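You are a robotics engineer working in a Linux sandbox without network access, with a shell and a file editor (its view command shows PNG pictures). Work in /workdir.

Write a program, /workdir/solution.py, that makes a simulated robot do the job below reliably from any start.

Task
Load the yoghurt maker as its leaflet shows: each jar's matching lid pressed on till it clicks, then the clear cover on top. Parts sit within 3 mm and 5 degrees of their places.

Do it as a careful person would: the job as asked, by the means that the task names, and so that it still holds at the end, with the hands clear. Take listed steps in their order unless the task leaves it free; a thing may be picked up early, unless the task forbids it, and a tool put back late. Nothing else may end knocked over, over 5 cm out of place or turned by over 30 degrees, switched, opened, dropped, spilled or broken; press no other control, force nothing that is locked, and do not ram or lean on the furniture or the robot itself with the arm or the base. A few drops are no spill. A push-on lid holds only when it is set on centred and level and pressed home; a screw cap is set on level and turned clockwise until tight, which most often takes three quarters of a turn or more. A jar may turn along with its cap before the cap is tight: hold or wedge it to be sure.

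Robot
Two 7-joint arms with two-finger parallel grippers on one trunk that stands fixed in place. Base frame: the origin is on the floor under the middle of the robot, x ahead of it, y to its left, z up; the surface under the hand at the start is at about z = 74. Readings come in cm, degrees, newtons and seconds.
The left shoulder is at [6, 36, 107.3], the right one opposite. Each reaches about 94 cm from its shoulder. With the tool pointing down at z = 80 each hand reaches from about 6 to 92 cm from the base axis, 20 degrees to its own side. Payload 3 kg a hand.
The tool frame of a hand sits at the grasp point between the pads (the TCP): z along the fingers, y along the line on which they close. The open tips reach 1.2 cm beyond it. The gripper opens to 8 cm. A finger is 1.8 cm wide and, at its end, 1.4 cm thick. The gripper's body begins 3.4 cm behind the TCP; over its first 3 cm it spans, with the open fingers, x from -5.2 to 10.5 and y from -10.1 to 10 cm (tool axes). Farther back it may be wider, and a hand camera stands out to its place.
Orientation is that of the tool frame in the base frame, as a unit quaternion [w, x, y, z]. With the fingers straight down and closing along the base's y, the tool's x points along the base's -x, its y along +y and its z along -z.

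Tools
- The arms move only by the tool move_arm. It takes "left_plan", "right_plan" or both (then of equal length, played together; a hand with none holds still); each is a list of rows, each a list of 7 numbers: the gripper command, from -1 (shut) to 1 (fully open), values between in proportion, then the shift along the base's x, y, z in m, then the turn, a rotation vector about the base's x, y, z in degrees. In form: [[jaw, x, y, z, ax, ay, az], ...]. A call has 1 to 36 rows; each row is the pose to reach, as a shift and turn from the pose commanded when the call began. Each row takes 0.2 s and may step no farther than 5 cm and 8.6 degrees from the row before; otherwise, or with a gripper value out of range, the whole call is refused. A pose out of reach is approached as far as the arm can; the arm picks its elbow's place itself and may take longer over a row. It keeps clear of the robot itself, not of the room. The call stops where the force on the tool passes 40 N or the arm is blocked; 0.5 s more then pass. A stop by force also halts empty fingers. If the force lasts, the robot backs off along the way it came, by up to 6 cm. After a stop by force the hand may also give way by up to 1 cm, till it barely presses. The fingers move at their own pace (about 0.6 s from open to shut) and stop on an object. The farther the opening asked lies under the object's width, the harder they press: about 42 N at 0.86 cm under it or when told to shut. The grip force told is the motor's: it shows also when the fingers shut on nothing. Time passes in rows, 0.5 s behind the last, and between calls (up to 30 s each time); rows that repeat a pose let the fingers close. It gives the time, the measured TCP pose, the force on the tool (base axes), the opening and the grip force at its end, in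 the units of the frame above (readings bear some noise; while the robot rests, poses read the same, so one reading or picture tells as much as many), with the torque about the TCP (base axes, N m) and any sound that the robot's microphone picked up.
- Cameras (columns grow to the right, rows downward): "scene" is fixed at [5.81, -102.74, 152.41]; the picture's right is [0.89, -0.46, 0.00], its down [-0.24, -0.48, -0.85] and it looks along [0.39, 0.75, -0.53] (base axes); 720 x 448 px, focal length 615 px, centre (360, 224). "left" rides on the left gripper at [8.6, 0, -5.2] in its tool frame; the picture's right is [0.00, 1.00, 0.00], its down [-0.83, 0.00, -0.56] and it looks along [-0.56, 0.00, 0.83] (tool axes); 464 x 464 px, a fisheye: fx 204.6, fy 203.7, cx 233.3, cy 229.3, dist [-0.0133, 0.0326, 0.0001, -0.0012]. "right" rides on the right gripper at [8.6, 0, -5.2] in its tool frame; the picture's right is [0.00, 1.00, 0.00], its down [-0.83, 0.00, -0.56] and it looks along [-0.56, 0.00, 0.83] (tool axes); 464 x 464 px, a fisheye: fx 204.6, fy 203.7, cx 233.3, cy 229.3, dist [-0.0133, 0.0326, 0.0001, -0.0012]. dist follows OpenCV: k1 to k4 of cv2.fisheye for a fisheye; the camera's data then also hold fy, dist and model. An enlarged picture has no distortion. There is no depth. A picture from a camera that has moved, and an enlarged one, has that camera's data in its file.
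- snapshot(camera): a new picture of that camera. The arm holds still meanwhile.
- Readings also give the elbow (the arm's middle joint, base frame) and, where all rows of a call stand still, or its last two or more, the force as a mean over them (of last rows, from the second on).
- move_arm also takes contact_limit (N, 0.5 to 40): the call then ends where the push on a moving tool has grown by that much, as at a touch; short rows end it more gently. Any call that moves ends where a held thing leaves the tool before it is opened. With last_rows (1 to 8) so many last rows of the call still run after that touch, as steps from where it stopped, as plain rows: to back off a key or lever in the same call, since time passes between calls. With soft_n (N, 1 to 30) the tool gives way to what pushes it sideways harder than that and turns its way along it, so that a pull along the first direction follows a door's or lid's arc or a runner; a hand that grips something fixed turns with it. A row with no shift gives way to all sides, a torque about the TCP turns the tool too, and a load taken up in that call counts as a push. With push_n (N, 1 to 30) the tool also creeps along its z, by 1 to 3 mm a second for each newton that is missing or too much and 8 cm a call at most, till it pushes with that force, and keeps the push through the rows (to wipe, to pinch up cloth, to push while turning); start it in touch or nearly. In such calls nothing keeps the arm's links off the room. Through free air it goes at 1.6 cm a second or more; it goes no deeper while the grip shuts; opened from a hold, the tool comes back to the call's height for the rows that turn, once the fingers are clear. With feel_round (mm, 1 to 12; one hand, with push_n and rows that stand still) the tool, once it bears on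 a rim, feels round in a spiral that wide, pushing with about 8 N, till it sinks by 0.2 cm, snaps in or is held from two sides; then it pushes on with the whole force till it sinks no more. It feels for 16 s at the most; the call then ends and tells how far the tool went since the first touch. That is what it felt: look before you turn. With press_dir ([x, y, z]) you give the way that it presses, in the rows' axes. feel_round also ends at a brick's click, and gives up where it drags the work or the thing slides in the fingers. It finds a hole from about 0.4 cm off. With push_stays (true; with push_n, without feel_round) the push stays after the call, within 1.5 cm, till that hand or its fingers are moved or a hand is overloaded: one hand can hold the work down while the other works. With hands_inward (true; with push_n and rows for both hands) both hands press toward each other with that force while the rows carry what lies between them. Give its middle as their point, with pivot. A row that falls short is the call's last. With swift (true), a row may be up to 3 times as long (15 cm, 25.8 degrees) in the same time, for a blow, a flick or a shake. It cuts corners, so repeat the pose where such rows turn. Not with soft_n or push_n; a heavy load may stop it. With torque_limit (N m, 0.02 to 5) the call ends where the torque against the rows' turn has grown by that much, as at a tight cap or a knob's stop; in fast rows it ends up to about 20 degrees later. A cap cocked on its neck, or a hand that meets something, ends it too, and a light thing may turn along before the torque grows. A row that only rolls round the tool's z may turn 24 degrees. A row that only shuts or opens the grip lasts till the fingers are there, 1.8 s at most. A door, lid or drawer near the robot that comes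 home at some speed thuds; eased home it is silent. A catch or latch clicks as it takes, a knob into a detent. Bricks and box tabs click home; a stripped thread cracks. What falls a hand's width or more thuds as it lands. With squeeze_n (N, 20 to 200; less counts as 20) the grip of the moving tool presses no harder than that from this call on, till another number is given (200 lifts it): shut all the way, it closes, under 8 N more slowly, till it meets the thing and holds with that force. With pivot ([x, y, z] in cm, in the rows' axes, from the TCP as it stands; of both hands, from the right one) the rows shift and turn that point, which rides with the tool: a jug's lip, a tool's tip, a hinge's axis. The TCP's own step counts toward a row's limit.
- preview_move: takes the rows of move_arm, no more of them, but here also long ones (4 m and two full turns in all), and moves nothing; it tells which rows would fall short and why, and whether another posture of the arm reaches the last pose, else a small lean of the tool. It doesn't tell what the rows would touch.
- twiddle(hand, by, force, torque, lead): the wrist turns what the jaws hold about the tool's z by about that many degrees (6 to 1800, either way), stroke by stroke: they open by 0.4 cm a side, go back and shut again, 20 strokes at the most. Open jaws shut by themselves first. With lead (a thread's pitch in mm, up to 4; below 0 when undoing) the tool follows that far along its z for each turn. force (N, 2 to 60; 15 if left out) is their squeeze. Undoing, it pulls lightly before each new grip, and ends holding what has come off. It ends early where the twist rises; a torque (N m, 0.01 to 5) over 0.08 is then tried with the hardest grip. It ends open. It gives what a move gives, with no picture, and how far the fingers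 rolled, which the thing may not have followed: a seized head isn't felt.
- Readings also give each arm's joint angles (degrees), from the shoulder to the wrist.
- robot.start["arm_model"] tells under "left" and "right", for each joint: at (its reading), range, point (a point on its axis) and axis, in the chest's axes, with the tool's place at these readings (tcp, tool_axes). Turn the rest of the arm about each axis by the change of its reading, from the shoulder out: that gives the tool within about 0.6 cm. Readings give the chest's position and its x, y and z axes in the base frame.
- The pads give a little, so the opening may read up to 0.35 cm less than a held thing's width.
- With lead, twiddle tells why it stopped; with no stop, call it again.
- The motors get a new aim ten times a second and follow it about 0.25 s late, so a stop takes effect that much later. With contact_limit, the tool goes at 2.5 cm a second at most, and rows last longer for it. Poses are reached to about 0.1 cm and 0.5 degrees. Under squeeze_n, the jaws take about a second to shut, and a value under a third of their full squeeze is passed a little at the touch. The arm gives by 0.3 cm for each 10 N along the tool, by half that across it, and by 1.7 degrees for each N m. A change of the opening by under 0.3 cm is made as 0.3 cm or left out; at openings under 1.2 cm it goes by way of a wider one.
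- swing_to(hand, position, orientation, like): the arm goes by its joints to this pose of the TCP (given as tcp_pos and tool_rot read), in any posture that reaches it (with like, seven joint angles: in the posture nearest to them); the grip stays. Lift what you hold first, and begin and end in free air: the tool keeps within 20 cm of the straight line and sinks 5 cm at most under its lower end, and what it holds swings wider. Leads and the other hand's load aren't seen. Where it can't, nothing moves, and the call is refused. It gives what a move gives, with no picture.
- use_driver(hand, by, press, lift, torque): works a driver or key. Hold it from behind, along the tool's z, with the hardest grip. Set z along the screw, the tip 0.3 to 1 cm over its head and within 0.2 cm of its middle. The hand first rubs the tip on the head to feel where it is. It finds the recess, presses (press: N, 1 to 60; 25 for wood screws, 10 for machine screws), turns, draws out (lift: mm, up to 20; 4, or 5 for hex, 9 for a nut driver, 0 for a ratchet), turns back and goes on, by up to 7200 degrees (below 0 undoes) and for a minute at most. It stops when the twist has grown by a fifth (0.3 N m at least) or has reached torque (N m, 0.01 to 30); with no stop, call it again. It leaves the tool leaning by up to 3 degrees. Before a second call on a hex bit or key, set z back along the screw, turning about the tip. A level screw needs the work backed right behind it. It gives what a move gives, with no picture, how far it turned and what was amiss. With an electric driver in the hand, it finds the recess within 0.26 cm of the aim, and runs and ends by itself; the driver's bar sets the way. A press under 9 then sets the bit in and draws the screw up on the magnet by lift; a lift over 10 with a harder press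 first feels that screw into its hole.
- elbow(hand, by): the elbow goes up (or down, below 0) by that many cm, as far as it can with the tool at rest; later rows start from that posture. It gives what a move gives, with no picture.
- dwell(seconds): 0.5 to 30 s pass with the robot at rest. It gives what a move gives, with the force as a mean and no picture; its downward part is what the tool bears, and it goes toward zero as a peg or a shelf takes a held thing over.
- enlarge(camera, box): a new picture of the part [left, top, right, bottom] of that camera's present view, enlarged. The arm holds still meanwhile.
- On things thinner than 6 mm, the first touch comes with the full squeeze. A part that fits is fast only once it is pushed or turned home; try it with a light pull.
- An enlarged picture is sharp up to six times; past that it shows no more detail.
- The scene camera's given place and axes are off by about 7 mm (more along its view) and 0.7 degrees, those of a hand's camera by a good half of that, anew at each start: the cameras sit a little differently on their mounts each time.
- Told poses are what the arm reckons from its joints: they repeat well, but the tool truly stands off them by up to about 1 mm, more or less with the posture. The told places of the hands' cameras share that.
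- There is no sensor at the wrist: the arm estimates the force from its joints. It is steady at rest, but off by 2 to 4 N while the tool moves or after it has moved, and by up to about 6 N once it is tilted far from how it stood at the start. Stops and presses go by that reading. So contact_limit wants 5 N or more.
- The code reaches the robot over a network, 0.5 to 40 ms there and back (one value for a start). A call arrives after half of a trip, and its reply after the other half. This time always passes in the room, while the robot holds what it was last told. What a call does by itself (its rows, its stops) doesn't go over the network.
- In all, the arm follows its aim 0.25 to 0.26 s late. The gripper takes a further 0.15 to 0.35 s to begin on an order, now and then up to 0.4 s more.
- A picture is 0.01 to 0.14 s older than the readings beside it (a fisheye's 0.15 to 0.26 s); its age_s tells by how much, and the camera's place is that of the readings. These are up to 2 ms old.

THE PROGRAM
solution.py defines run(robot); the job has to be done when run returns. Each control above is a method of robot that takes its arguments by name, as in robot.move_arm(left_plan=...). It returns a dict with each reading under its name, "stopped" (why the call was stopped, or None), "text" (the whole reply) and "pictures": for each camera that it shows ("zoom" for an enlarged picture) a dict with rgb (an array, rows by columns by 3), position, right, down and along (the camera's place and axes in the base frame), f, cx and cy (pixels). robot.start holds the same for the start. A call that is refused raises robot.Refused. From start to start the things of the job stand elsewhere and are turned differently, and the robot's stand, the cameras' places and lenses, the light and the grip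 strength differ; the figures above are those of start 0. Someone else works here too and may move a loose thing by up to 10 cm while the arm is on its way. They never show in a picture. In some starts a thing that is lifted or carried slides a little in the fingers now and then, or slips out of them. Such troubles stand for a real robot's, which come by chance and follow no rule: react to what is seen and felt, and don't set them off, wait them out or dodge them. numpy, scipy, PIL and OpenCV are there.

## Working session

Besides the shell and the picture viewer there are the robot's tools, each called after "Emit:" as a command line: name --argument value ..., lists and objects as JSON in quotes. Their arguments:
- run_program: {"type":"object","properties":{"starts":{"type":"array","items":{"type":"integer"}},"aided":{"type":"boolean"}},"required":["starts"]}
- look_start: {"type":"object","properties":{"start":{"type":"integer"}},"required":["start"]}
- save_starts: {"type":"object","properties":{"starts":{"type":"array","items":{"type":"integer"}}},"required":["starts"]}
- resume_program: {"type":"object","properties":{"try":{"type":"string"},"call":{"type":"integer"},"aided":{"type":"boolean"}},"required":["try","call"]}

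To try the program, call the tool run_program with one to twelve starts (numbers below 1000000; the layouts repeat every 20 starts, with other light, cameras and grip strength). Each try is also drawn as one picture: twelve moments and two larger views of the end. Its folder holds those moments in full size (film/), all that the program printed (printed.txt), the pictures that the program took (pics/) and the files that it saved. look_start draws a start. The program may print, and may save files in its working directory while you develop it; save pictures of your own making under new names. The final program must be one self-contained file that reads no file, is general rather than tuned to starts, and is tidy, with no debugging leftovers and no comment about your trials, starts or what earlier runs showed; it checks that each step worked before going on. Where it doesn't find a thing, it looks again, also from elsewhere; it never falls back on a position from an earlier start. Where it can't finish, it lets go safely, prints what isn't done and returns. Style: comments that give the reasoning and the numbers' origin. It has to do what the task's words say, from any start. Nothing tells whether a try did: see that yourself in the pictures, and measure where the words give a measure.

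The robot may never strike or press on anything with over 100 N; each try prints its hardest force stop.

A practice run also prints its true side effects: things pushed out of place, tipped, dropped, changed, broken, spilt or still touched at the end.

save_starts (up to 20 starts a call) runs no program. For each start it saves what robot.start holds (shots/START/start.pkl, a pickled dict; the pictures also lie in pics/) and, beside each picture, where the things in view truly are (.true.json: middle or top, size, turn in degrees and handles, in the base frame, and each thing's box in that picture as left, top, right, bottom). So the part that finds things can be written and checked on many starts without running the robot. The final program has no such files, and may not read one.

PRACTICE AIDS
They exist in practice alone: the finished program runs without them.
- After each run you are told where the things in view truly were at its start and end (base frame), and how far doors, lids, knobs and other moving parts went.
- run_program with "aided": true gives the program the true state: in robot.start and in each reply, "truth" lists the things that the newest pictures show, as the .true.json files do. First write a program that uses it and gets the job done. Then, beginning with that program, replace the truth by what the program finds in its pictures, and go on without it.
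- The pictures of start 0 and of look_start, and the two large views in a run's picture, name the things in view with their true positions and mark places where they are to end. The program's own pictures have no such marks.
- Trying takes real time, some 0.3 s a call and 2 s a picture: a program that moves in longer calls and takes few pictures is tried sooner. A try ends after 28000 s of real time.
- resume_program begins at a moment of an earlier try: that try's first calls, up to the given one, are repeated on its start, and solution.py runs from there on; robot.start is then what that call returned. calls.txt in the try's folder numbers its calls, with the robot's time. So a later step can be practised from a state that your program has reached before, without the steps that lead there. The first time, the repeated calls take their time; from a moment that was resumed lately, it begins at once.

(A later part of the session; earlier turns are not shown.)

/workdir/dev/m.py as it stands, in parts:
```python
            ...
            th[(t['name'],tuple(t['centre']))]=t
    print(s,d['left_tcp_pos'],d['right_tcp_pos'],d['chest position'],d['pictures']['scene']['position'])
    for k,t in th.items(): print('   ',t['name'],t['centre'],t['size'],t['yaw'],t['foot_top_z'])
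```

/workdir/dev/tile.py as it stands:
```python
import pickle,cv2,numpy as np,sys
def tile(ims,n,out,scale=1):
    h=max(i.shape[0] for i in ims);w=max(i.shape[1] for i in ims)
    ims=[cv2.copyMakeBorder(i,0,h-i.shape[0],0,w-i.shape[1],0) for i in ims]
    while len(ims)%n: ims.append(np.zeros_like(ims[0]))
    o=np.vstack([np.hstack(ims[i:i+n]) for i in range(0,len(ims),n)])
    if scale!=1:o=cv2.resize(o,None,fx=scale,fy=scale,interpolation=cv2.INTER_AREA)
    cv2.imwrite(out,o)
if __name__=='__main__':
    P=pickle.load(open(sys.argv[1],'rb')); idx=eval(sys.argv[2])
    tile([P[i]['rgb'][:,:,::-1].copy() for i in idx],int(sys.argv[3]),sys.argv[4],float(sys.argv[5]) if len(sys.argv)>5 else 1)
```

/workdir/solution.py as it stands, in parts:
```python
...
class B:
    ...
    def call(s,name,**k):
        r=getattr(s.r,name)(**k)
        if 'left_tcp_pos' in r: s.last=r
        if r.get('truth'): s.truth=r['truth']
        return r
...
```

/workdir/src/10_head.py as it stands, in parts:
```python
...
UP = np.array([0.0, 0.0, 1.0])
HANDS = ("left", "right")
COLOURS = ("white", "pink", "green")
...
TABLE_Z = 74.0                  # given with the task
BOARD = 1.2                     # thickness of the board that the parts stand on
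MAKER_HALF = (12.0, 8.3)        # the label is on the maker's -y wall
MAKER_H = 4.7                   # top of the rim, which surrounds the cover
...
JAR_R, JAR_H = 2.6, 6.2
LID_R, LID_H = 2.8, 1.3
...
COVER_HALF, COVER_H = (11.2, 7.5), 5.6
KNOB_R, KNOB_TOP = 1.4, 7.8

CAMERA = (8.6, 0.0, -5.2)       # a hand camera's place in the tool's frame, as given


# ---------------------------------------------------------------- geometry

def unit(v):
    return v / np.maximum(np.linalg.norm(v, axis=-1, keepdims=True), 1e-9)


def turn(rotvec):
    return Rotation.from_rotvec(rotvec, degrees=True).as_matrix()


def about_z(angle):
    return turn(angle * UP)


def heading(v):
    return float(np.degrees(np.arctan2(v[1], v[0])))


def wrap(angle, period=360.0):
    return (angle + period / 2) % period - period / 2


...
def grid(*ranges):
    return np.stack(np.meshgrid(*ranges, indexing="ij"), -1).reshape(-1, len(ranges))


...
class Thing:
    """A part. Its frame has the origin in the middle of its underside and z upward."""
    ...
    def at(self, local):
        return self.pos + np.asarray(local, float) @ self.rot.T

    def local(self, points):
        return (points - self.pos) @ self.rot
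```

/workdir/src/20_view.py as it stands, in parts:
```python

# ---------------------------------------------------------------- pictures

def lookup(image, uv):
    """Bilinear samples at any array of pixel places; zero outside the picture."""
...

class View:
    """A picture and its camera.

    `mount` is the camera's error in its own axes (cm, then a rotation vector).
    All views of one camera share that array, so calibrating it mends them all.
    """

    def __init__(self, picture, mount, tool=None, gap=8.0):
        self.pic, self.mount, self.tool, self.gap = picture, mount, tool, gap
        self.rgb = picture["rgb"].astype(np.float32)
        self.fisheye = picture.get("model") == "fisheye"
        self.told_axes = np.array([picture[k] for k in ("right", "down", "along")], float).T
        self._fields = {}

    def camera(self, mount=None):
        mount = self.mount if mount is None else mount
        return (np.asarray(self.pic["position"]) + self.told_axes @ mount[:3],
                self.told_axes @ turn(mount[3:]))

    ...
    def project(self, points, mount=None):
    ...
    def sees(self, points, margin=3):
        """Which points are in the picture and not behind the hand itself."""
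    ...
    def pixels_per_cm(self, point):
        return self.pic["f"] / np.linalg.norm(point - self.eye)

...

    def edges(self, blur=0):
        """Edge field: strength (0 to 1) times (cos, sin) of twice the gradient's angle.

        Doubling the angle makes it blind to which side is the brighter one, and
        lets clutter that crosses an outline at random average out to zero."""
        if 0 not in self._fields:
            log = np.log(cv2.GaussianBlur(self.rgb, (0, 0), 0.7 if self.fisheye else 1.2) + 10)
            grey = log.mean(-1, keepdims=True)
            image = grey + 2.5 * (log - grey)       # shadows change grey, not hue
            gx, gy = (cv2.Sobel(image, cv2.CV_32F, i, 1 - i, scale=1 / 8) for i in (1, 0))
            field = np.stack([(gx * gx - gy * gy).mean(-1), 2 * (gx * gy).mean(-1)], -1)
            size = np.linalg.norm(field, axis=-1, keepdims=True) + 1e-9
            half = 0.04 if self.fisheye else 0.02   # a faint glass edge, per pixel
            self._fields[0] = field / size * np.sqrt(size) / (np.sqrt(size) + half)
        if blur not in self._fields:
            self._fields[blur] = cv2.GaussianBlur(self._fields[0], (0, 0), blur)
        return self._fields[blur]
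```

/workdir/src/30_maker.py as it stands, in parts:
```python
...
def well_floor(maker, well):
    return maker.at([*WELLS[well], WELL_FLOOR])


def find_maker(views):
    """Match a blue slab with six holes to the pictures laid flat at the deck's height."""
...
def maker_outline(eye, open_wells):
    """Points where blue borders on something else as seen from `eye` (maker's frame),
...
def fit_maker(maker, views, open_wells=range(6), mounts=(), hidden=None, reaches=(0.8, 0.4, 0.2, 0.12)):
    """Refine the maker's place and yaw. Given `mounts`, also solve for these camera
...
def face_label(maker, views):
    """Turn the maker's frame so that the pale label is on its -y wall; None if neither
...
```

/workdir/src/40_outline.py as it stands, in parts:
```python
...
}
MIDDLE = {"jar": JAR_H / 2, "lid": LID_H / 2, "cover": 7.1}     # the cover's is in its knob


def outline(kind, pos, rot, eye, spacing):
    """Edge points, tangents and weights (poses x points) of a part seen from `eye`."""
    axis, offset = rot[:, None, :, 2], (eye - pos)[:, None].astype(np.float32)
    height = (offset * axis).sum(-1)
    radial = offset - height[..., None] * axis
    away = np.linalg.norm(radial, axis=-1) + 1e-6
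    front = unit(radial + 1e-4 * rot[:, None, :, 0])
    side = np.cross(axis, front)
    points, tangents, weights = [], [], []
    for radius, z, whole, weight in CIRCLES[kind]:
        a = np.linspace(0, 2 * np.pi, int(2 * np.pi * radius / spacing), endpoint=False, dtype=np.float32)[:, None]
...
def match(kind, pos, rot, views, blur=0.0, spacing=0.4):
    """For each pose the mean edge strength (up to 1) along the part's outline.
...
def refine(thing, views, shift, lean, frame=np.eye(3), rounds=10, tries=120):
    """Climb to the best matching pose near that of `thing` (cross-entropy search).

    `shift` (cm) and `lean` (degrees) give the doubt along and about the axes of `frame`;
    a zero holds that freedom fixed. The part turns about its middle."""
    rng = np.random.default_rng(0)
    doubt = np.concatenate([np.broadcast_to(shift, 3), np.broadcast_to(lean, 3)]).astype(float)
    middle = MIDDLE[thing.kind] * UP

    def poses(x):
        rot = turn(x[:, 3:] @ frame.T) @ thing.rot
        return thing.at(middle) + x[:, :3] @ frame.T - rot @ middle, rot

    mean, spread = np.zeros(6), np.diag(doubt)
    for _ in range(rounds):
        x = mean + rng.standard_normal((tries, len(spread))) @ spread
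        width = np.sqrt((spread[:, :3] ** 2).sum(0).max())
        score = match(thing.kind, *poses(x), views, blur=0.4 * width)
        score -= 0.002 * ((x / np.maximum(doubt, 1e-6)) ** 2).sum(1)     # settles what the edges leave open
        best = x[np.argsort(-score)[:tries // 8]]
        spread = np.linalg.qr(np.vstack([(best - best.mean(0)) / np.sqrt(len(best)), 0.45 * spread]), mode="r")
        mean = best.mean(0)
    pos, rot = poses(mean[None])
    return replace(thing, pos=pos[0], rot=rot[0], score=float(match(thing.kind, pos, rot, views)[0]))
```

```bash
cd /workdir && python3 - <<'E'
import re
p='src/20_view.py'; s=open(p).read()
s=s.replace('''class View:
    """A picture and its camera.

    `mount` is the camera's error in its own axes (cm, then a rotation vector).
    All views of one camera share that array, so calibrating it mends them all.
    """

    def __init__(self, picture, mount, tool=None, gap=8.0):
        self.pic, self.mount, self.tool, self.gap = picture, mount, tool, gap
''','''class Calibration:
    """A camera's errors. All its views share these arrays, so filling them in mends them all."""

    def __init__(self):
        self.mount = np.zeros(6)    # shift and rotation vector, in the camera's own axes
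        self.cast = np.zeros(2)     # the tint in which it shows grey


class View:
    """A picture with its camera and, for a hand's camera, the tool's axes and opening."""

    def __init__(self, picture, calibration, tool=None, gap=8.0):
        self.pic, self.tool, self.gap = picture, tool, gap
        self.mount, self.cast = calibration.mount, calibration.cast
''')
s=s.replace('''    def edges(self, blur=0):''','''    def tint(self, points):
        """log(red / green) and log(blue / green) at these points; zero for grey."""
        if "log" not in self._fields:
            self._fields["log"] = np.log(cv2.GaussianBlur(self.rgb, (0, 0), 1.0) + 3)
        log = lookup(self._fields["log"], self.project(points))
        return log[..., ::2] - log[..., 1:2] - self.cast

    def edges(self, blur=0):''')
open(p,'w').write(s)
E
cat > src/60_arm.py <<'E'


# ---------------------------------------------------------------- the arms

DOWN = np.diag([-1.0, 1.0, -1.0])       # fingers down, camera toward the robot
OPEN = 8.0


class Setback(Exception):
    """A step didn't work. The job looks at the table again and goes on from what it sees."""


def pointing(yaw, tilt=0.0, roll=0.0):
    """A tool orientation; a positive tilt swings the fingers away from the camera's side."""
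    return Rotation.from_euler("ZYX", [yaw, -tilt, roll], degrees=True).as_matrix() @ DOWN


def rotvec(rot):
    return Rotation.from_matrix(rot).as_rotvec(degrees=True)


class Arm:
    """One arm with its gripper and camera. Both arms share `readings`, the newest reply."""

    def __init__(self, robot, side, readings):
        self.robot, self.side, self.readings = robot, side, readings
        self.sign = 1 if side == "left" else -1
        self.jaw = OPEN
        self.calibration = Calibration()
        self.first_pose = self.tool
        self.first_view = View(robot.start["pictures"][side], self.calibration, self.rot)
        model = robot.start["arm_model"][side]
        self.shoulder = np.add(robot.start["chest position"], model["point"][0])
        self.mid_roll = float(np.mean(model["range"][6]))
        wrist = np.subtract(model["point"][5], model["tcp"])
        self.wrist_back = abs(wrist @ model["axis"][6])
        self.wrist_aside = np.sqrt(wrist @ wrist - self.wrist_back ** 2)

    @property
    def pos(self):
        return np.array(self.readings[f"{self.side}_tcp_pos"], float)

    @property
    def rot(self):
        return Rotation.from_quat(np.roll(self.readings[f"{self.side}_tool_rot"], -1)).as_matrix()

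    @property
    def tool(self):
        return Thing("tool", self.pos, self.rot)

    @property
    def gap(self):
        return self.readings[f"{self.side}_finger_gap"]

    def posture(self, pos, rot):
        """For tool poses: the wrist's centre, its distance from the shoulder, and the last
        joint's angle. Toward full stretch the wrist's offset points at the shoulder."""
        x, z = rot[..., 0], rot[..., 2]
        back = pos - self.wrist_back * z
        inward = self.shoulder - back
        inward = unit(inward - (inward * z).sum(-1, keepdims=True) * z)
        wrist = back + self.wrist_aside * inward
        roll = np.degrees(np.arctan2((np.cross(x, inward) * z).sum(-1), (x * inward).sum(-1)))
        return wrist, np.linalg.norm(wrist - self.shoulder, axis=-1), self.mid_roll + wrap(roll - self.mid_roll)

    def way(self, start, end, shares):
        """Poses along the straight line, turning the way round that the last joint allows."""
        angles = []
        for pos, rot in (start, end):
            yaw, pitch, roll = Rotation.from_matrix(rot @ DOWN).as_euler("ZYX", degrees=True)
            middle = heading(pos - self.shoulder) + self.mid_roll
            angles.append(np.array([middle + wrap(yaw - middle), -pitch, roll]))
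        return [(start[0] + s * (end[0] - start[0]), pointing(*(angles[0] + s * (angles[1] - angles[0]))))
                for s in shares]

    def rows(self, poses, origin):
        return {f"{self.side}_plan": [[float(v) for v in (self.jaw / 4 - 1, *(pos - origin[0]) / 100,
                                                          *rotvec(rot @ origin[1].T))] for pos, rot in poses]}

    def follow(self, poses, **options):
        """Play the poses as rows, 36 to a call. Rows count from the commanded pose, which in
        free air is within 0.1 cm of the measured one."""
        origin = self.pos, self.rot
        for i in range(0, len(poses), 36):
            reply = self.robot.move_arm(**self.rows(poses[i:i + 36], origin), **options)
            self.readings.update(reply)
            origin = poses[i:i + 36][-1]
            if reply["stopped"]:
                break
        return reply

    def can_pass(self, poses):
        """Ask the robot whether the arm gets through these poses, one after the other."""
        poses = [(self.pos, self.rot)] + list(poses)
        path = [p for a, b in zip(poses, poses[1:]) for p in self.way(a, b, (1 / 3, 2 / 3, 1))]
        try:
            return "would fall short" not in self.robot.preview_move(**self.rows(path, poses[0]))["text"]
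        except self.robot.Refused:
            return False

    def move(self, pos, rot=None):
        """Go through free air with a soft start and stop, and come to rest for a picture."""
        start, end = (self.pos, self.rot), (np.asarray(pos, float), self.rot if rot is None else rot)
        rots = np.array([r for _, r in self.way(start, end, np.linspace(0, 1, 9))])
        swing = 8 * np.linalg.norm(rotvec(rots[1:] @ rots[:-1].transpose(0, 2, 1)), axis=1).max()
        # The middle rows are 1.5 times the mean; a row may take 5 cm and 8.6 degrees.
        count = int(1.5 * max(np.linalg.norm(end[0] - start[0]) / 4.5, swing / 8.0)) + 1
        s = np.arange(1, count + 1) / count
        reply = self.follow(self.way(start, end, [*(s * s * (3 - 2 * s)), 1, 1]))
        if reply["stopped"]:
            raise Setback(reply["stopped"])

    def settle(self, pos, rot):
        """Move, then take out what the measured pose still lacks."""
        for _ in range(3):
            self.move(pos, rot)
            if np.linalg.norm(self.pos - pos) < 0.04 and np.linalg.norm(rotvec(rot @ self.rot.T)) < 0.25:
                return
        if np.linalg.norm(self.pos - pos) > 0.3:
            raise Setback(f"the {self.side} hand falls short of its aim")

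    def creep(self, shift, step, limit):
        """Go straight in short rows until the push has grown by `limit`."""
        count = int(np.linalg.norm(shift) / step) + 1
        return self.follow([(self.pos + shift * (i + 1) / count, self.rot) for i in range(count)],
                           contact_limit=limit)

    def set_jaw(self, opening):
        self.jaw = min(opening, OPEN)
        self.follow([(self.pos, self.rot)] * 3)

    def look(self, at=None, span=None):
        """The whole picture, or a close-up that is `span` cm wide at the point `at`."""
        if at is None:
            picture = self.robot.snapshot(camera=self.side)["pictures"][self.side]
        else:       # the camera rides with the tool, so its first view tells where the point shows
            point, size = self.first_pose.at(self.tool.local(at)), len(self.first_view.rgb)
            half = np.clip(span / 2 * self.first_view.pixels_per_cm(point), size / 12, size / 3)
            middle = np.clip(self.first_view.project(point), half, size - half)
            box = [int(v) for v in (*(middle - half), *(middle + half))]
            picture = self.robot.enlarge(camera=self.side, box=box)["pictures"]["zoom"]
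        return View(picture, self.calibration, self.rot, self.gap)

    def aim_camera(self, eye, yaw, tilt):
        """Bring the camera to `eye`, or as near as the arm reaches with ease."""
        rot = pointing(yaw, tilt)
        pos = eye - rot @ CAMERA
        while self.posture(pos, rot)[1] > EASY_STRETCH:
            pos = pos + unit((self.shoulder - pos) * [1, 1, 0])
        self.move(pos, rot)

    def park(self):
        """Go up and back in front of the own shoulder, out of the other arm's way."""
        spot = self.shoulder + [32, 3 * self.sign, 2]
        if np.linalg.norm(self.pos - spot) > 2:
            self.move(spot, DOWN)
E
sed -i 's/^OPEN = 8.0/OPEN = 8.0\nFULL_STRETCH, EASY_STRETCH = 70.5, 67.0  # shoulder to wrist; the two links add up to 71.9/' src/60_arm.py
cat > dev/probe_survey.py <<'E'

import pickle
def run(robot):
    R=dict(robot.start); A={h:Arm(robot,h,R) for h in HANDS}; out=[]
    def keep(v,h,tag): out.append(dict(pic=v.pic,tool=v.tool,gap=v.gap,hand=h,tag=tag)); return v
    mk=find_maker([a.first_view for a in A.values()]+[keep(View(robot.start['pictures']['scene'],Calibration()),'scene','start')])
    A['right'].park()
    for h,a in A.items():
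        s=a.sign
        for off,yaw,tilt,tags in (((-14,32*s,33),0,-12,'w'),((-1,24*s,29),-40*s,-5,'w'),((-11,11*s,33),0,-12,'wz'),((-14,2*s,31),0,22,'wl'),((-6,13*s,25),-70*s,-10,'z'),((-9,-10*s,25),60*s,0,'z')):
            a.aim_camera(mk.pos+off,yaw,tilt)
            if 'w' in tags: keep(a.look(),h,'wide')
            if 'z' in tags: keep(a.look(mk.at([0,0,4]),27),h,'maker')
            if 'l' in tags: keep(a.look(mk.pos+[24,0,8],52),h,'leaflet')
        a.park()
    print(robot.preview_move(left_plan=[[1,0,0,0.01,0,0,0]])['text'])
    pickle.dump(out,open('pics.pkl','wb'))
E
cat src/*.py dev/probe_survey.py > solution.py && python3 -c "import solution"
```

```text
(no output)
```

Emit:
run_program --starts '[27]'

```text
start 27: the program ran to its end; ended at 52 s after 32 calls; force stops 0; side effects: none; picture: runs/010_start27/film.png
truly, at the start (base frame, cm): yoghurt maker middle [72.0, -4.1, 77.5], turned -95.0 degrees; white yoghurt jar middle [71.4, 32.9, 78.3], turned 103.0 degrees; white yoghurt jar middle [89.6, 14.5, 76.5], turned 90.0 degrees; pink yoghurt jar middle [62.5, 28.3, 78.3], turned 101.0 degrees; pink yoghurt jar middle [65.3, 15.4, 78.3], turned 71.0 degrees; green yoghurt jar middle [72.9, 22.9, 78.3], turned -39.0 degrees; green yoghurt jar middle [51.8, 20.5, 78.3], turned 117.0 degrees; clear cover middle [69.9, -30.2, 79.1], turned -95.0 degrees; white jar lid middle [48.6, -19.2, 75.8], turned 121.0 degrees; white jar lid middle [53.8, 8.6, 75.8], turned -177.0 degrees; pink jar lid middle [56.5, -8.1, 75.8], turned 92.0 degrees; pink jar lid middle [57.4, 0.8, 75.8], turned 81.0 degrees; green jar lid middle [45.9, -33.5, 75.8], turned 34.0 degrees; green jar lid middle [48.6, -7.6, 75.8], turned 85.0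 degrees; long wooden board middle [65.0, -3.5, 74.6], turned -95.0 degrees; red napkin middle [89.1, -37.1, 76.5], its own corners [[94.5, -28.3, 74.2], [87.0, -34.0, 74.1], [86.8, -48.3, 74.1], [94.8, -33.5, 74.1]], 17% lying open
truly, at the end (base frame, cm): yoghurt maker middle [72.0, -4.1, 77.5], turned -95.0 degrees; white yoghurt jar middle [71.4, 32.9, 78.3], turned 103.0 degrees; white yoghurt jar middle [89.6, 14.5, 76.5], turned 90.0 degrees; pink yoghurt jar middle [62.5, 28.3, 78.3], turned 101.0 degrees; pink yoghurt jar middle [65.3, 15.4, 78.3], turned 71.0 degrees; green yoghurt jar middle [72.9, 22.9, 78.3], turned -39.0 degrees; green yoghurt jar middle [51.8, 20.5, 78.3], turned 117.0 degrees; clear cover middle [69.9, -30.2, 79.1], turned -95.0 degrees; white jar lid middle [48.6, -19.2, 75.8], turned 121.0 degrees; white jar lid middle [53.8, 8.6, 75.8], turned -177.0 degrees; pink jar lid middle [56.5, -8.1, 75.8], turned 92.0 degrees; pink jar lid middle [57.4, 0.8, 75.8], turned 81.0 degrees; green jar lid middle [45.9, -33.5, 75.8], turned 34.0 degrees; green jar lid middle [48.6, -7.6, 75.8], turned 85.0 degrees
every row is in reach
```

```bash
cd /workdir && cat > dev/lib.py <<'E'
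import glob,pickle,time,sys,json,os
sys.path.insert(0,'/workdir/dev')
for _f in sorted(glob.glob('/workdir/src/*.py')): exec(compile(open(_f).read(),_f,'exec'))
from tile import tile
np.set_printoptions(precision=2,suppress=True,linewidth=170)
def load(run):
    P=pickle.load(open(run+'/pics.pkl','rb')); m={k:Calibration() for k in('left','right','scene')}; V=[]
    for p in P:
        if 'state' in p:
            st=p['state']; d={h:np.linalg.norm(p['position']-st[h+'_tcp_pos']) for h in HANDS}; h=min(d,key=d.get)
            if d[h]>15: v=View(p,m['scene']); h='scene'
            else:
                q=st[h+'_tool_rot']; v=View(p,m[h],Rotation.from_quat([*q[1:],q[0]]).as_matrix(),st[h+'_finger_gap']); v.tcp=np.array(st[h+'_tcp_pos'])
        else:
            h=p['hand']
            if 'jpg' in p['pic']: p['pic']['rgb']=cv2.imdecode(p['pic']['jpg'],1)[...,::-1]
            v=View(p['pic'],m[h],p['tool'],p['gap'])
        v.hand=h; v.tag=p['tag']; V.append(v)
    return V,m
def dots(im,uv,col,s=1,r=12):
    for u in uv.reshape(-1,2):
        if np.all(np.abs(u)<5000): cv2.circle(im,(int(round((u[0]*s+(s-1)/2)*16)),int(round((u[1]*s+(s-1)/2)*16))),r,col,-1,cv2.LINE_AA,4)
def bgr(v,s=1,g=1): return cv2.resize(np.clip(v.rgb[:,:,::-1]*g,0,255).astype(np.uint8),None,fx=s,fy=s)
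def truth(s):
    T={}
    for f in glob.glob(f'/workdir/shots/{s%20}/pics/*.true.json'):
        for t in json.load(open(f))['things']:
            if 'centre' in t: T[(t['name'],tuple(t['centre']))]=t
    return list(T.values())
def overlay(v,things,s=1,g=1.3,col=(0,0,255)):
    im=bgr(v,s,g)
    for t in things:
        if t.kind=='maker': dots(im,v.project(t.at(maker_outline(t.local(v.eye),range(6))[0])),col,s); continue
        p,_,w=outline(t.kind,t.pos[None].astype(np.float32),t.rot[None].astype(np.float32),v.eye,0.3 if not v.fisheye else .6)
        p=p[w>0]; dots(im,v.project(p[v.sees(p)]),col,s)
    return im
E
cat > dev/v.py <<'E'
from lib import *
V,m=load('runs/010_start27')
print([(v.hand[0],v.tag) for v in V])
tile([bgr(v,.72,1.2) for v in V[1:]],4,'dev/a.png')
E
python3 dev/v.py; ls runs/010_start27; du -sh runs/010_start27; df -h /workdir | tail -1
```

```text
[('s', 'start'), ('l', 'wide'), ('l', 'wide'), ('l', 'wide'), ('l', 'maker'), ('l', 'wide'), ('l', 'leaflet'), ('l', 'maker'), ('l', 'maker'), ('r', 'wide'), ('r', 'wide'), ('r', 'wide'), ('r', 'maker'), ('r', 'wide'), ('r', 'leaflet'), ('r', 'maker'), ('r', 'maker')]
calls.txt
film
film.png
pics
pics.pkl
printed.txt
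solution.py
22M	runs/010_start27
/dev/vda        252G  1.6G   80G   2% /
```

View /workdir/dev/a.png

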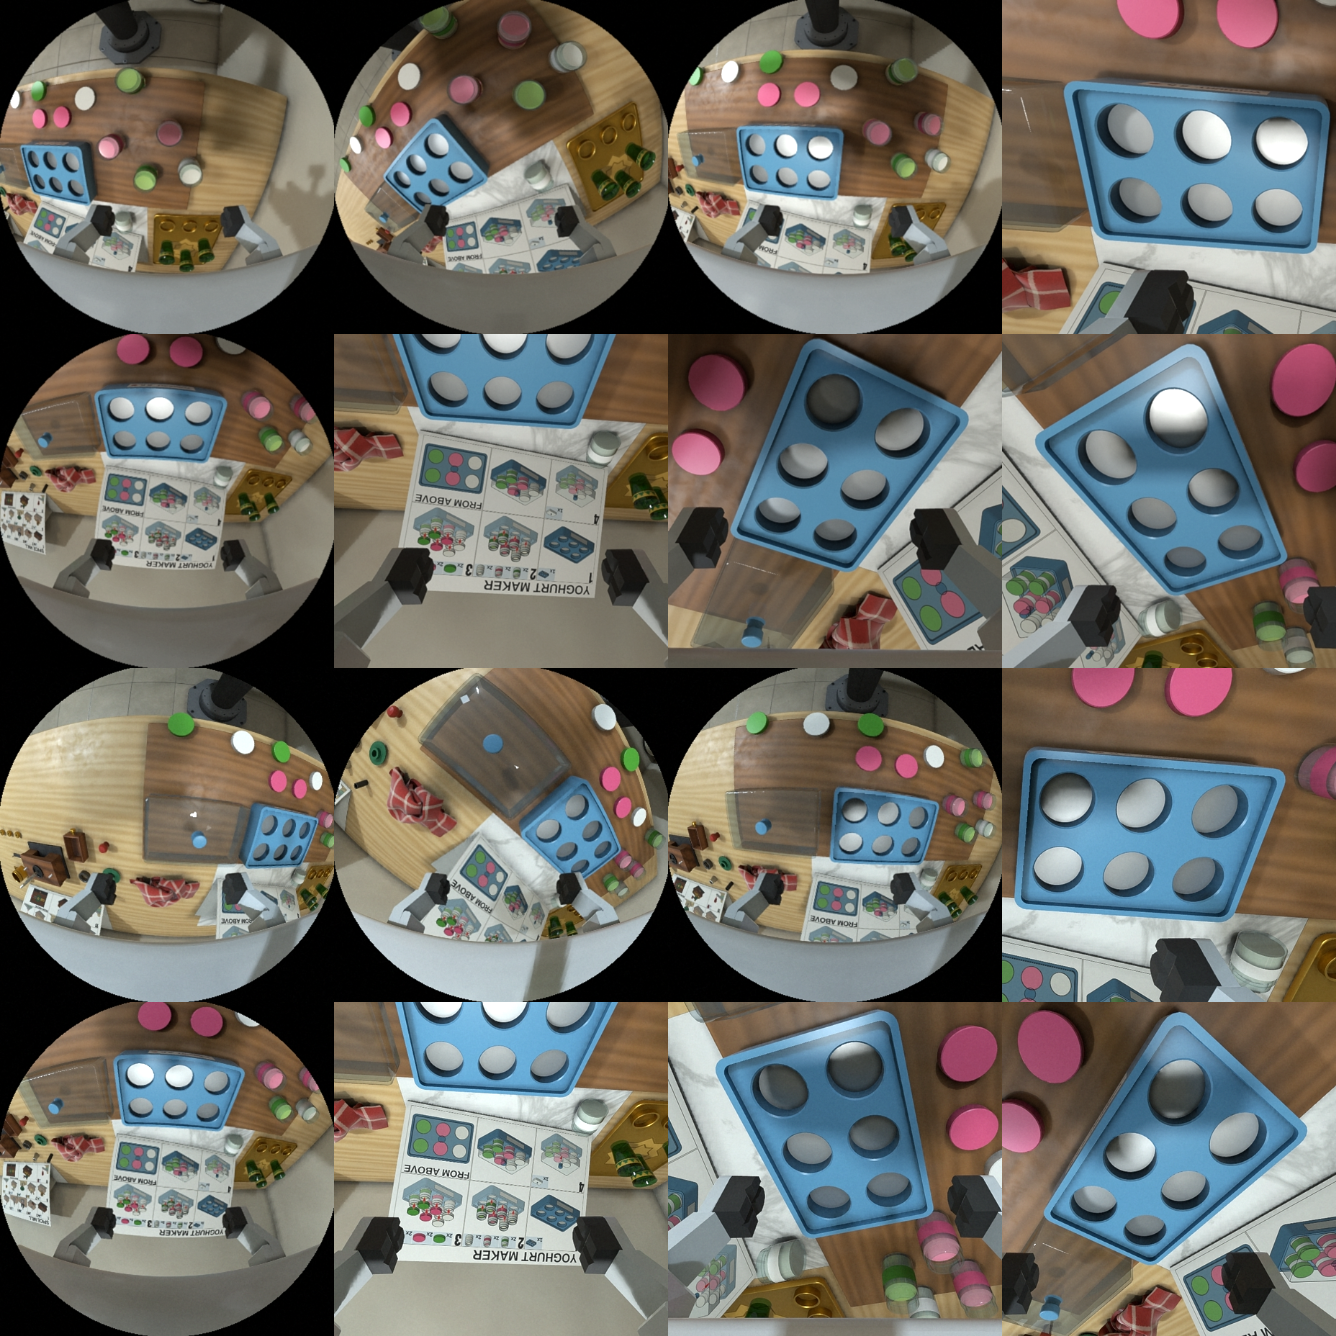

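```bash
cd /workdir && python3 - <<'E'
p='src/10_head.py'; s=open(p).read()
s=s.replace('''BOARD = 1.2                     # thickness of the board that the parts stand on
''','''BOARD, BOARD_HALF = 1.2, (38.5, 17.0)   # the parts stand on this board
''')
s=s.replace('''KNOB_R, KNOB_TOP = 1.4, 7.8
''','''KNOB_R, KNOB_TOP = 1.4, 7.8
# The leaflet's frame lies in its sheet, in the middle of the half-size "from above" drawing.
SHEET_MIDDLE, SHEET_HALF = (-13.7, 8.65), (21.0, 15.25)
SHEET_SLOPE, DRAWING_Z = 58.0, 6.2
MIDDLE = {"jar": JAR_H / 2, "lid": LID_H / 2, "cover": 7.1}     # the cover's is in its knob
''')
s=s.replace('''    @property
    def name(self):''','''    @property
    def middle(self):
        return self.pos + MIDDLE.get(self.kind, 0.0) * self.axis

    @property
    def name(self):''')
open(p,'w').write(s)

p='src/40_outline.py'; s=open(p).read()
s=s.replace('''MIDDLE = {"jar": JAR_H / 2, "lid": LID_H / 2, "cover": 7.1}     # the cover's is in its knob

''','''# Flat things. Rectangles: middle, half sizes, height. Discs: middle and radius.
RECTANGLES = {
    "board": [((0, 0), BOARD_HALF, BOARD)],
    "leaflet": [((0, 0), np.divide(MAKER_HALF, 2), 0), (SHEET_MIDDLE, SHEET_HALF, 0)],
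}
DISCS = {"board": [], "leaflet": [(well / 2, LID_R / 2) for well in WELLS]}


def flat_outline(kind):
    points, tangents = [], []
    for middle, half, z in RECTANGLES[kind]:
        for k, sign, s in grid([0, 1], [-1, 1], np.linspace(-0.9, 0.9, 14)):
            out, along = np.eye(3)[int(k)], np.eye(3)[1 - int(k)]
            points.append([*middle, z] + (sign * out + s * along) * [*half, 0])
            tangents.append(along)
    for middle, radius in DISCS[kind]:
        for rot in map(about_z, range(0, 360, 30)):
            points.append([*middle, 0] + radius * rot[:, 0])
            tangents.append(rot[:, 1])
    return np.float32(points), np.float32(tangents)

''')
s=s.replace('''    axis, offset = rot[:, None, :, 2]''','''    if kind in RECTANGLES:
        points, tangents = (a @ rot.transpose(0, 2, 1) for a in flat_outline(kind))
        return pos[:, None] + points, tangents, np.ones(points.shape[:2], np.float32)
    axis, offset = rot[:, None, :, 2]''')
s=s.replace("middle = MIDDLE[thing.kind] * UP","middle = thing.local(thing.middle)").replace("return thing.at(middle) + x","return thing.middle + x")
open(p,'w').write(s)
E
cat > src/50_search.py <<'E'


# ---------------------------------------------------------------- finding things

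def shows(colour, tint):
    """Pink parts have tints from (0.4, 0.1) up, green ones from (-0.15, -0.45) down.
    The wood, at about (0.3, -0.4), is in no class."""
    red, blue = tint[..., 0], tint[..., 1]
    if colour == "white":
        return np.hypot(red, blue) < 0.24
    if colour == "pink":
        return (red > 0.22) & (blue > -0.1)
    if colour == "green":
        return (red < 0.0) & (blue < -0.24)
    return blue - red > 0.3


def coloured(colour, points, views):
    """Which points have that colour in most of the views that see them."""
    seen = np.array([v.sees(points) for v in views])
    votes = np.array([shows(colour, v.tint(points)) for v in views]) & seen
    return 2 * votes.sum(0) > seen.sum(0)


def learn_casts(maker, views):
    """Take each camera's colour cast from the wells' grey metal floors."""
    floors = np.array([well_floor(maker, well) for well in range(6)])
    for view in views:
        same = [v for v in views if v.cast is view.cast]
        view.cast += np.median(np.vstack([v.tint(floors[v.sees(floors)]) for v in same]), 0)


def search(kind, middles, rots, views, count, blur=0.25):
    """The best few poses, 2.5 cm or more apart, of all these places and turns."""
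    if not len(middles):
        return []
    lift = MIDDLE.get(kind, 0.0)
    scores = np.array([np.concatenate([
        match(kind, part - lift * rot[:, 2], np.tile(rot, (len(part), 1, 1)), views, blur, spacing=1.0)
        for part in np.array_split(middles, len(middles) // 1500 + 1)]) for rot in rots])
    best, found = scores.max(0), []
    while len(found) < count and best.max() > 0:
        i = best.argmax()
        rot = rots[scores[:, i].argmax()]
        found.append(Thing(kind, middles[i] - lift * rot[:, 2], rot, score=best[i]))
        best[np.linalg.norm(middles - middles[i], axis=1) < 2.5] = 0
    return found


def area(middle, half, step):
    return middle + grid(np.arange(-half[0], half[0] + 0.01, step), np.arange(-half[1], half[1] + 0.01, step), [0])


def best_of(things, least):
    best = max(things, key=lambda t: t.score, default=None)
    return best if best is not None and best.score > least else None


def find_board(maker, views):
    middles = area(maker.pos - [6, 0, BOARD], (14, 16), 2.0)
    rough = search("board", middles, [about_z(a) for a in range(-120, -59, 4)], views, 3, blur=1.0)
    return best_of([refine(t, views, [1.5, 1.5, 0], [0, 0, 3], tries=64) for t in rough], 0.15)


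def find_leaflet(maker, views):
    middles = area(maker.pos * [1, 1, 0] + [25, 0, TABLE_Z + DRAWING_Z], (18, 40), 0.7)
    middles = middles[coloured("blue", middles, views) & (distance(maker, middles) > 2)]
    rots = [about_z(a) @ turn([SHEET_SLOPE, 0, 0]) for a in range(-130, -49, 5)]
    rough = search("leaflet", middles, rots, views, 3)
    return best_of([refine(t, views, [0.5, 0.5, 0.2], [1, 1, 3], tries=64) for t in rough], 0.3)


def read_leaflet(leaflet, views):
    """The colour that belongs in each well, or None. The drawing has the label's wall
    at its lower side, as the leaflet's other pictures show."""
    discs = leaflet.at(np.column_stack([WELLS / 2, np.zeros(6)]))
    has = np.array([coloured(colour, discs, views) for colour in COLOURS])
    return [COLOURS[i] for i in has.argmax(0)] if (has.sum(0) == 1).all() else None


def find_cover(maker, board, views):
    """The glass hardly shows, so look for the blue knob and then for the walls round it."""
    middles = on_ground(area(board.pos, (32, 52), 0.4), board) + MIDDLE["cover"] * UP
    middles = middles[coloured("blue", middles, views) & (distance(maker, middles) > 5)]
    rough = search("cover", middles, [about_z(a) for a in range(0, 180, 6)], views, 3)
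    return best_of([refine(t, views, [0.3, 0.3, 0], [0, 0, 3]) for t in rough], 0.2)


def on_ground(points, board):
    """The points dropped onto the board or the table."""
    over = (np.abs(board.local(points)[..., :2]) < BOARD_HALF).all(-1, keepdims=True)
    return points * [1, 1, 0] + (TABLE_Z + BOARD * over) * UP
E
cat > src/45_solids.py <<'E'


# ---------------------------------------------------------------- solids

# Upright prisms in each thing's frame: middle, half sizes, rounding, bottom and top.
SOLIDS = {
    "jar": [((0, 0), (0, 0), JAR_R, 0, JAR_H)],
    "lid": [((0, 0), (0, 0), LID_R, 0, LID_H)],
    "cover": [((0, 0), COVER_HALF, 0, 0, COVER_H), ((0, 0), (0, 0), KNOB_R, 0, KNOB_TOP)],
    "maker": [((0, 0), MAKER_HALF, 0, 0, MAKER_H)],
    "board": [((0, 0), BOARD_HALF, 0, -5, BOARD), ((0, 0), (200, 200), 0, -50, 0)],     # and the table
    "leaflet": [(SHEET_MIDDLE, SHEET_HALF, 0.5, -20, 0.2)],
}


def distance(thing, points):
    """How far the points are outside the thing; below zero inside it."""
    local, nearest = thing.local(points), np.inf
    for middle, half, rounding, bottom, top in SOLIDS[thing.kind]:
        x, y = (np.abs(local[..., k] - middle[k]) - half[k] for k in (0, 1))
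        side = np.hypot(np.maximum(x, 0), np.maximum(y, 0)) + np.minimum(np.maximum(x, y), 0) - rounding
        end = np.maximum(bottom - local[..., 2], local[..., 2] - top)
        nearest = np.minimum(nearest, np.hypot(np.maximum(side, 0), np.maximum(end, 0))
                             + np.minimum(np.maximum(side, end), 0))
    return nearest
E
cat > dev/t7.py <<'E'
from lib import *
ims=[];C={}
for s in (2,3,7,10,12,18,27):
    run=f'runs/009_start{s}' if s<20 else 'runs/010_start27'
    V,m=load(run); T=truth(s); W=[v for v in V if v.tag in('sv','wide')]; Z=[v for v in V if v.tag in('svz','maker','leaflet')]
    L=[Z[1]] if s<20 else [v for v in V if v.tag=='leaflet']
    t0=time.time(); mk=find_maker(W); mk=fit_maker(mk,Z,mounts=[m[h].mount for h in HANDS],reaches=(1.2,.8,.5,.3,.15,.12)); mk=face_label(mk,W+Z); learn_casts(mk,Z); t1=time.time()
    b=find_board(mk,W); t2=time.time(); lf=find_leaflet(mk,L+W); t3=time.time(); cv=find_cover(mk,b,W); t4=time.time()
    print(s,np.diff([t0,t1,t2,t3,t4]),m['left'].cast,m['right'].cast)
    for t,n in((mk,'yoghurt maker'),(b,'long wooden board'),(cv,'clear cover')):
        tt=[x for x in T if x['name']==n]
        print('   ',n,t and (round(t.score,2),tt and (t.pos[:2]-tt[0]['centre'][:2],round(wrap(heading(t.rot[:,0])-tt[0]['yaw'],180),1))))
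    print('   ',lf and (round(lf.score,2),lf.pos,round(lf.lean,1),round(heading(lf.rot[:,0])),read_leaflet(lf,L)))
    o=[]
    for t in sorted(T,key=lambda t:t['name']):
        if 'jar' in t['name']:
            c=np.array(t['centre'])[None]; x=np.array([v.tint(c)[0] for v in W if v.sees(c)[0]]); o.append(t['name'][0]+t['name'][-3]+str(np.median(x,0))+f"{shows(t['name'].split()[0],x).sum()}/{len(x)}")
    print('   ',' '.join(o))
    C[s]=({h:(m[h].mount,m[h].cast) for h in HANDS},[(t.kind,t.pos,t.rot) for t in (mk,b,lf,cv) if t])
    if s in(3,18,27): ims+=[overlay(L[0],[lf]),overlay(W[5],[b,cv,lf])]
pickle.dump(C,open('dev/cal2.pkl','wb'))
tile(ims[::2]+ims[1::2],3,'dev/a.png')
E
python3 dev/t7.py
```

```text
2 [0.74 1.1  1.99 2.7 ] [ 0.01 -0.06] [ 0.04 -0.1 ]
    yoghurt maker (np.float64(0.88), (array([-0.01,  0.01]), 0.1))
    long wooden board (0.49, [])
    clear cover (0.59, (array([-0.07,  0.19]), 0.2))
    (0.77, array([88.87,  0.32, 79.98]), 59.1, -78, ['white', 'white', 'pink', 'pink', 'green', 'green'])
    gl[-0.38 -0.45]1/2 gl[-0.53 -0.76]7/8 gj[-0.17 -0.45]6/6 gj[-0.16 -0.44]6/6 pl[0.5  0.21]6/6 pl[0.81 0.33]8/8 pj[0.38 0.05]2/2 pj[0.39 0.1 ]8/8 wl[-0.02  0.  ]7/7 wl[-0.02 -0.  ]5/5 wj[-0.03 -0.11]6/6 wj[-0.06 -0.08]8/8
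3 [0.75 0.98 1.69 2.19] [ 0.02 -0.08] [ 0.04 -0.08]
    yoghurt maker (np.float64(0.92), (array([-0.05,  0.04]), -0.2))
    long wooden board (0.42, (array([-0.17, -0.03]), -0.2))
    clear cover (0.64, (array([-0.14,  0.05]), -0.3))
    (0.75, array([94.16, -6.98, 79.99]), 58.5, -78, ['white', 'white', 'pink', 'pink', 'green', 'green'])
    gl[-0.54 -0.74]2/2 gl[-0.57 -0.99]7/7 gj[-0.16 -0.42]7/7 gj[-0.15 -0.5 ]6/6 pl[0.65 0.27]3/3 pl[0.85 0.29]3/3 pj[0.35 0.04]3/3 pj[0.39 0.1 ]8/8 wl[-0.01  0.  ]6/6 wl[ 0.01 -0.03]6/6 wj[-0.03 -0.07]5/5 wj[-0.01 -0.03]8/8
7 [0.65 0.96 1.7  2.49] [ 0.03 -0.05] [-0.   -0.02]
    yoghurt maker (np.float64(0.86), (array([0.11, 0.13]), 0.1))
    long wooden board (0.43, (array([ 0.03, -0.14]), 0.3))
    clear cover (0.62, (array([-0.11,  0.07]), -0.3))
    (0.76, array([ 91.44, -15.  ,  79.98]), 58.6, -106, ['white', 'white', 'pink', 'pink', 'green', 'green'])
    gl[-0.33 -0.35]3/3 gl[-0.6  -0.94]6/6 gj[-0.18 -0.43]8/8 gj[-0.15 -0.4 ]4/4 pl[0.82 0.29]8/8 pl[0.83 0.26]8/8 pj[0.36 0.05]4/4 pj[0.37 0.06]7/7 wl[-0.01  0.  ]4/4 wl[ 0.   -0.01]6/6 wj[-0.02 -0.1 ]6/6 wj[-0.04 -0.06]8/8
10 [0.76 0.95 1.58 2.5 ] [ 0.04 -0.06] [ 0.04 -0.02]
    yoghurt maker (np.float64(0.9), (array([-0.03, -0.  ]), -0.5))
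    long wooden board (0.43, (array([-0.07,  0.  ]), -0.4))
    clear cover (0.62, (array([-0.18,  0.08]), -0.5))
    (0.77, array([ 90.8 , -10.58,  79.98]), 58.5, -85, ['white', 'white', 'pink', 'pink', 'green', 'green'])
    gl[-0.54 -0.77]2/2 gl[-0.56 -0.94]8/8 gj[-0.19 -0.45]8/8 gj[-0.2  -0.48]8/8 pl[0.66 0.25]3/3 pl[0.84 0.29]5/5 pj[0.33 0.03]6/6 pj[0.35 0.03]6/6 wl[-0.02 -0.02]6/6 wl[-0.01 -0.03]6/6 wj[-0.05 -0.13]7/7 wj[-0.02 -0.11]6/6
12 [0.63 0.98 1.67 2.46] [ 0.07 -0.09] [ 0.01 -0.06]
    yoghurt maker (np.float64(0.93), (array([-0.04, -0.07]), -0.2))
    long wooden board (0.46, (array([-0.05, -0.17]), 0.0))
    clear cover (0.65, (array([-0.19,  0.04]), -0.3))
    (0.78, array([ 86.67, -14.56,  80.06]), 58.5, -110, ['white', 'white', 'pink', 'pink', 'green', 'green'])
    gl[-0.47 -0.74]2/2 gl[-0.55 -0.84]8/8 gj[-0.2  -0.46]8/8 gj[-0.17 -0.49]8/8 pl[0.66 0.25]3/3 pl[0.83 0.34]6/6 pj[0.33 0.05]2/3 pj[0.37 0.1 ]6/6 wl[-0.01 -0.  ]6/6 wl[-0.01 -0.  ]6/6 wj[-0.01 -0.09]6/6 wj[-0.04 -0.07]8/8
18 [0.68 0.99 1.77 2.79] [-0.08  0.02] [-0.   -0.02]
    yoghurt maker (np.float64(0.95), (array([-0.04,  0.04]), -0.2))
    long wooden board (0.53, (array([ 0.02, -0.08]), -0.1))
    clear cover (0.62, (array([-0.09,  0.05]), 0.7))
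    (0.77, array([76.53,  2.75, 80.03]), 58.3, -90, ['white', 'white', 'pink', 'pink', 'green', 'green'])
    gl[-0.38 -0.48]1/2 gl[-0.55 -0.77]8/8 gj[-0.23 -0.42]8/8 gj[-0.17 -0.47]6/6 pl[0.67 0.29]2/2 pl[0.84 0.34]8/8 pj[0.34 0.06]6/6 pj[0.37 0.07]8/8 wl[-0.01  0.  ]6/6 wl[-0.01  0.  ]6/6 wj[-0.02 -0.08]6/6 wj[-0.02 -0.08]8/8
27 [0.75 0.93 1.83 2.22] [-0.02 -0.02] [-0.06  0.  ]
    yoghurt maker (np.float64(0.86), (array([0.  , 0.06]), 0.3))
    long wooden board (0.46, (array([-0.03,  0.06]), 0.4))
    clear cover (0.62, (array([-0.1,  0.1]), 0.3))
    (0.77, array([ 91.37, -15.01,  80.05]), 58.3, -106, ['white', 'white', 'pink', 'pink', 'green', 'green'])
    gl[-0.42 -0.49]3/3 gl[-0.58 -0.91]6/6 gj[-0.2  -0.47]8/8 gj[-0.16 -0.46]5/5 pl[0.83 0.34]8/8 pl[0.84 0.34]8/8 pj[0.48 0.05]5/5 pj[0.4  0.11]8/8 wl[-0.    0.01]5/5 wl[ 0.02 -0.03]6/6 wj[-0.02 -0.08]7/7 wj[-0.03 -0.07]7/7
```

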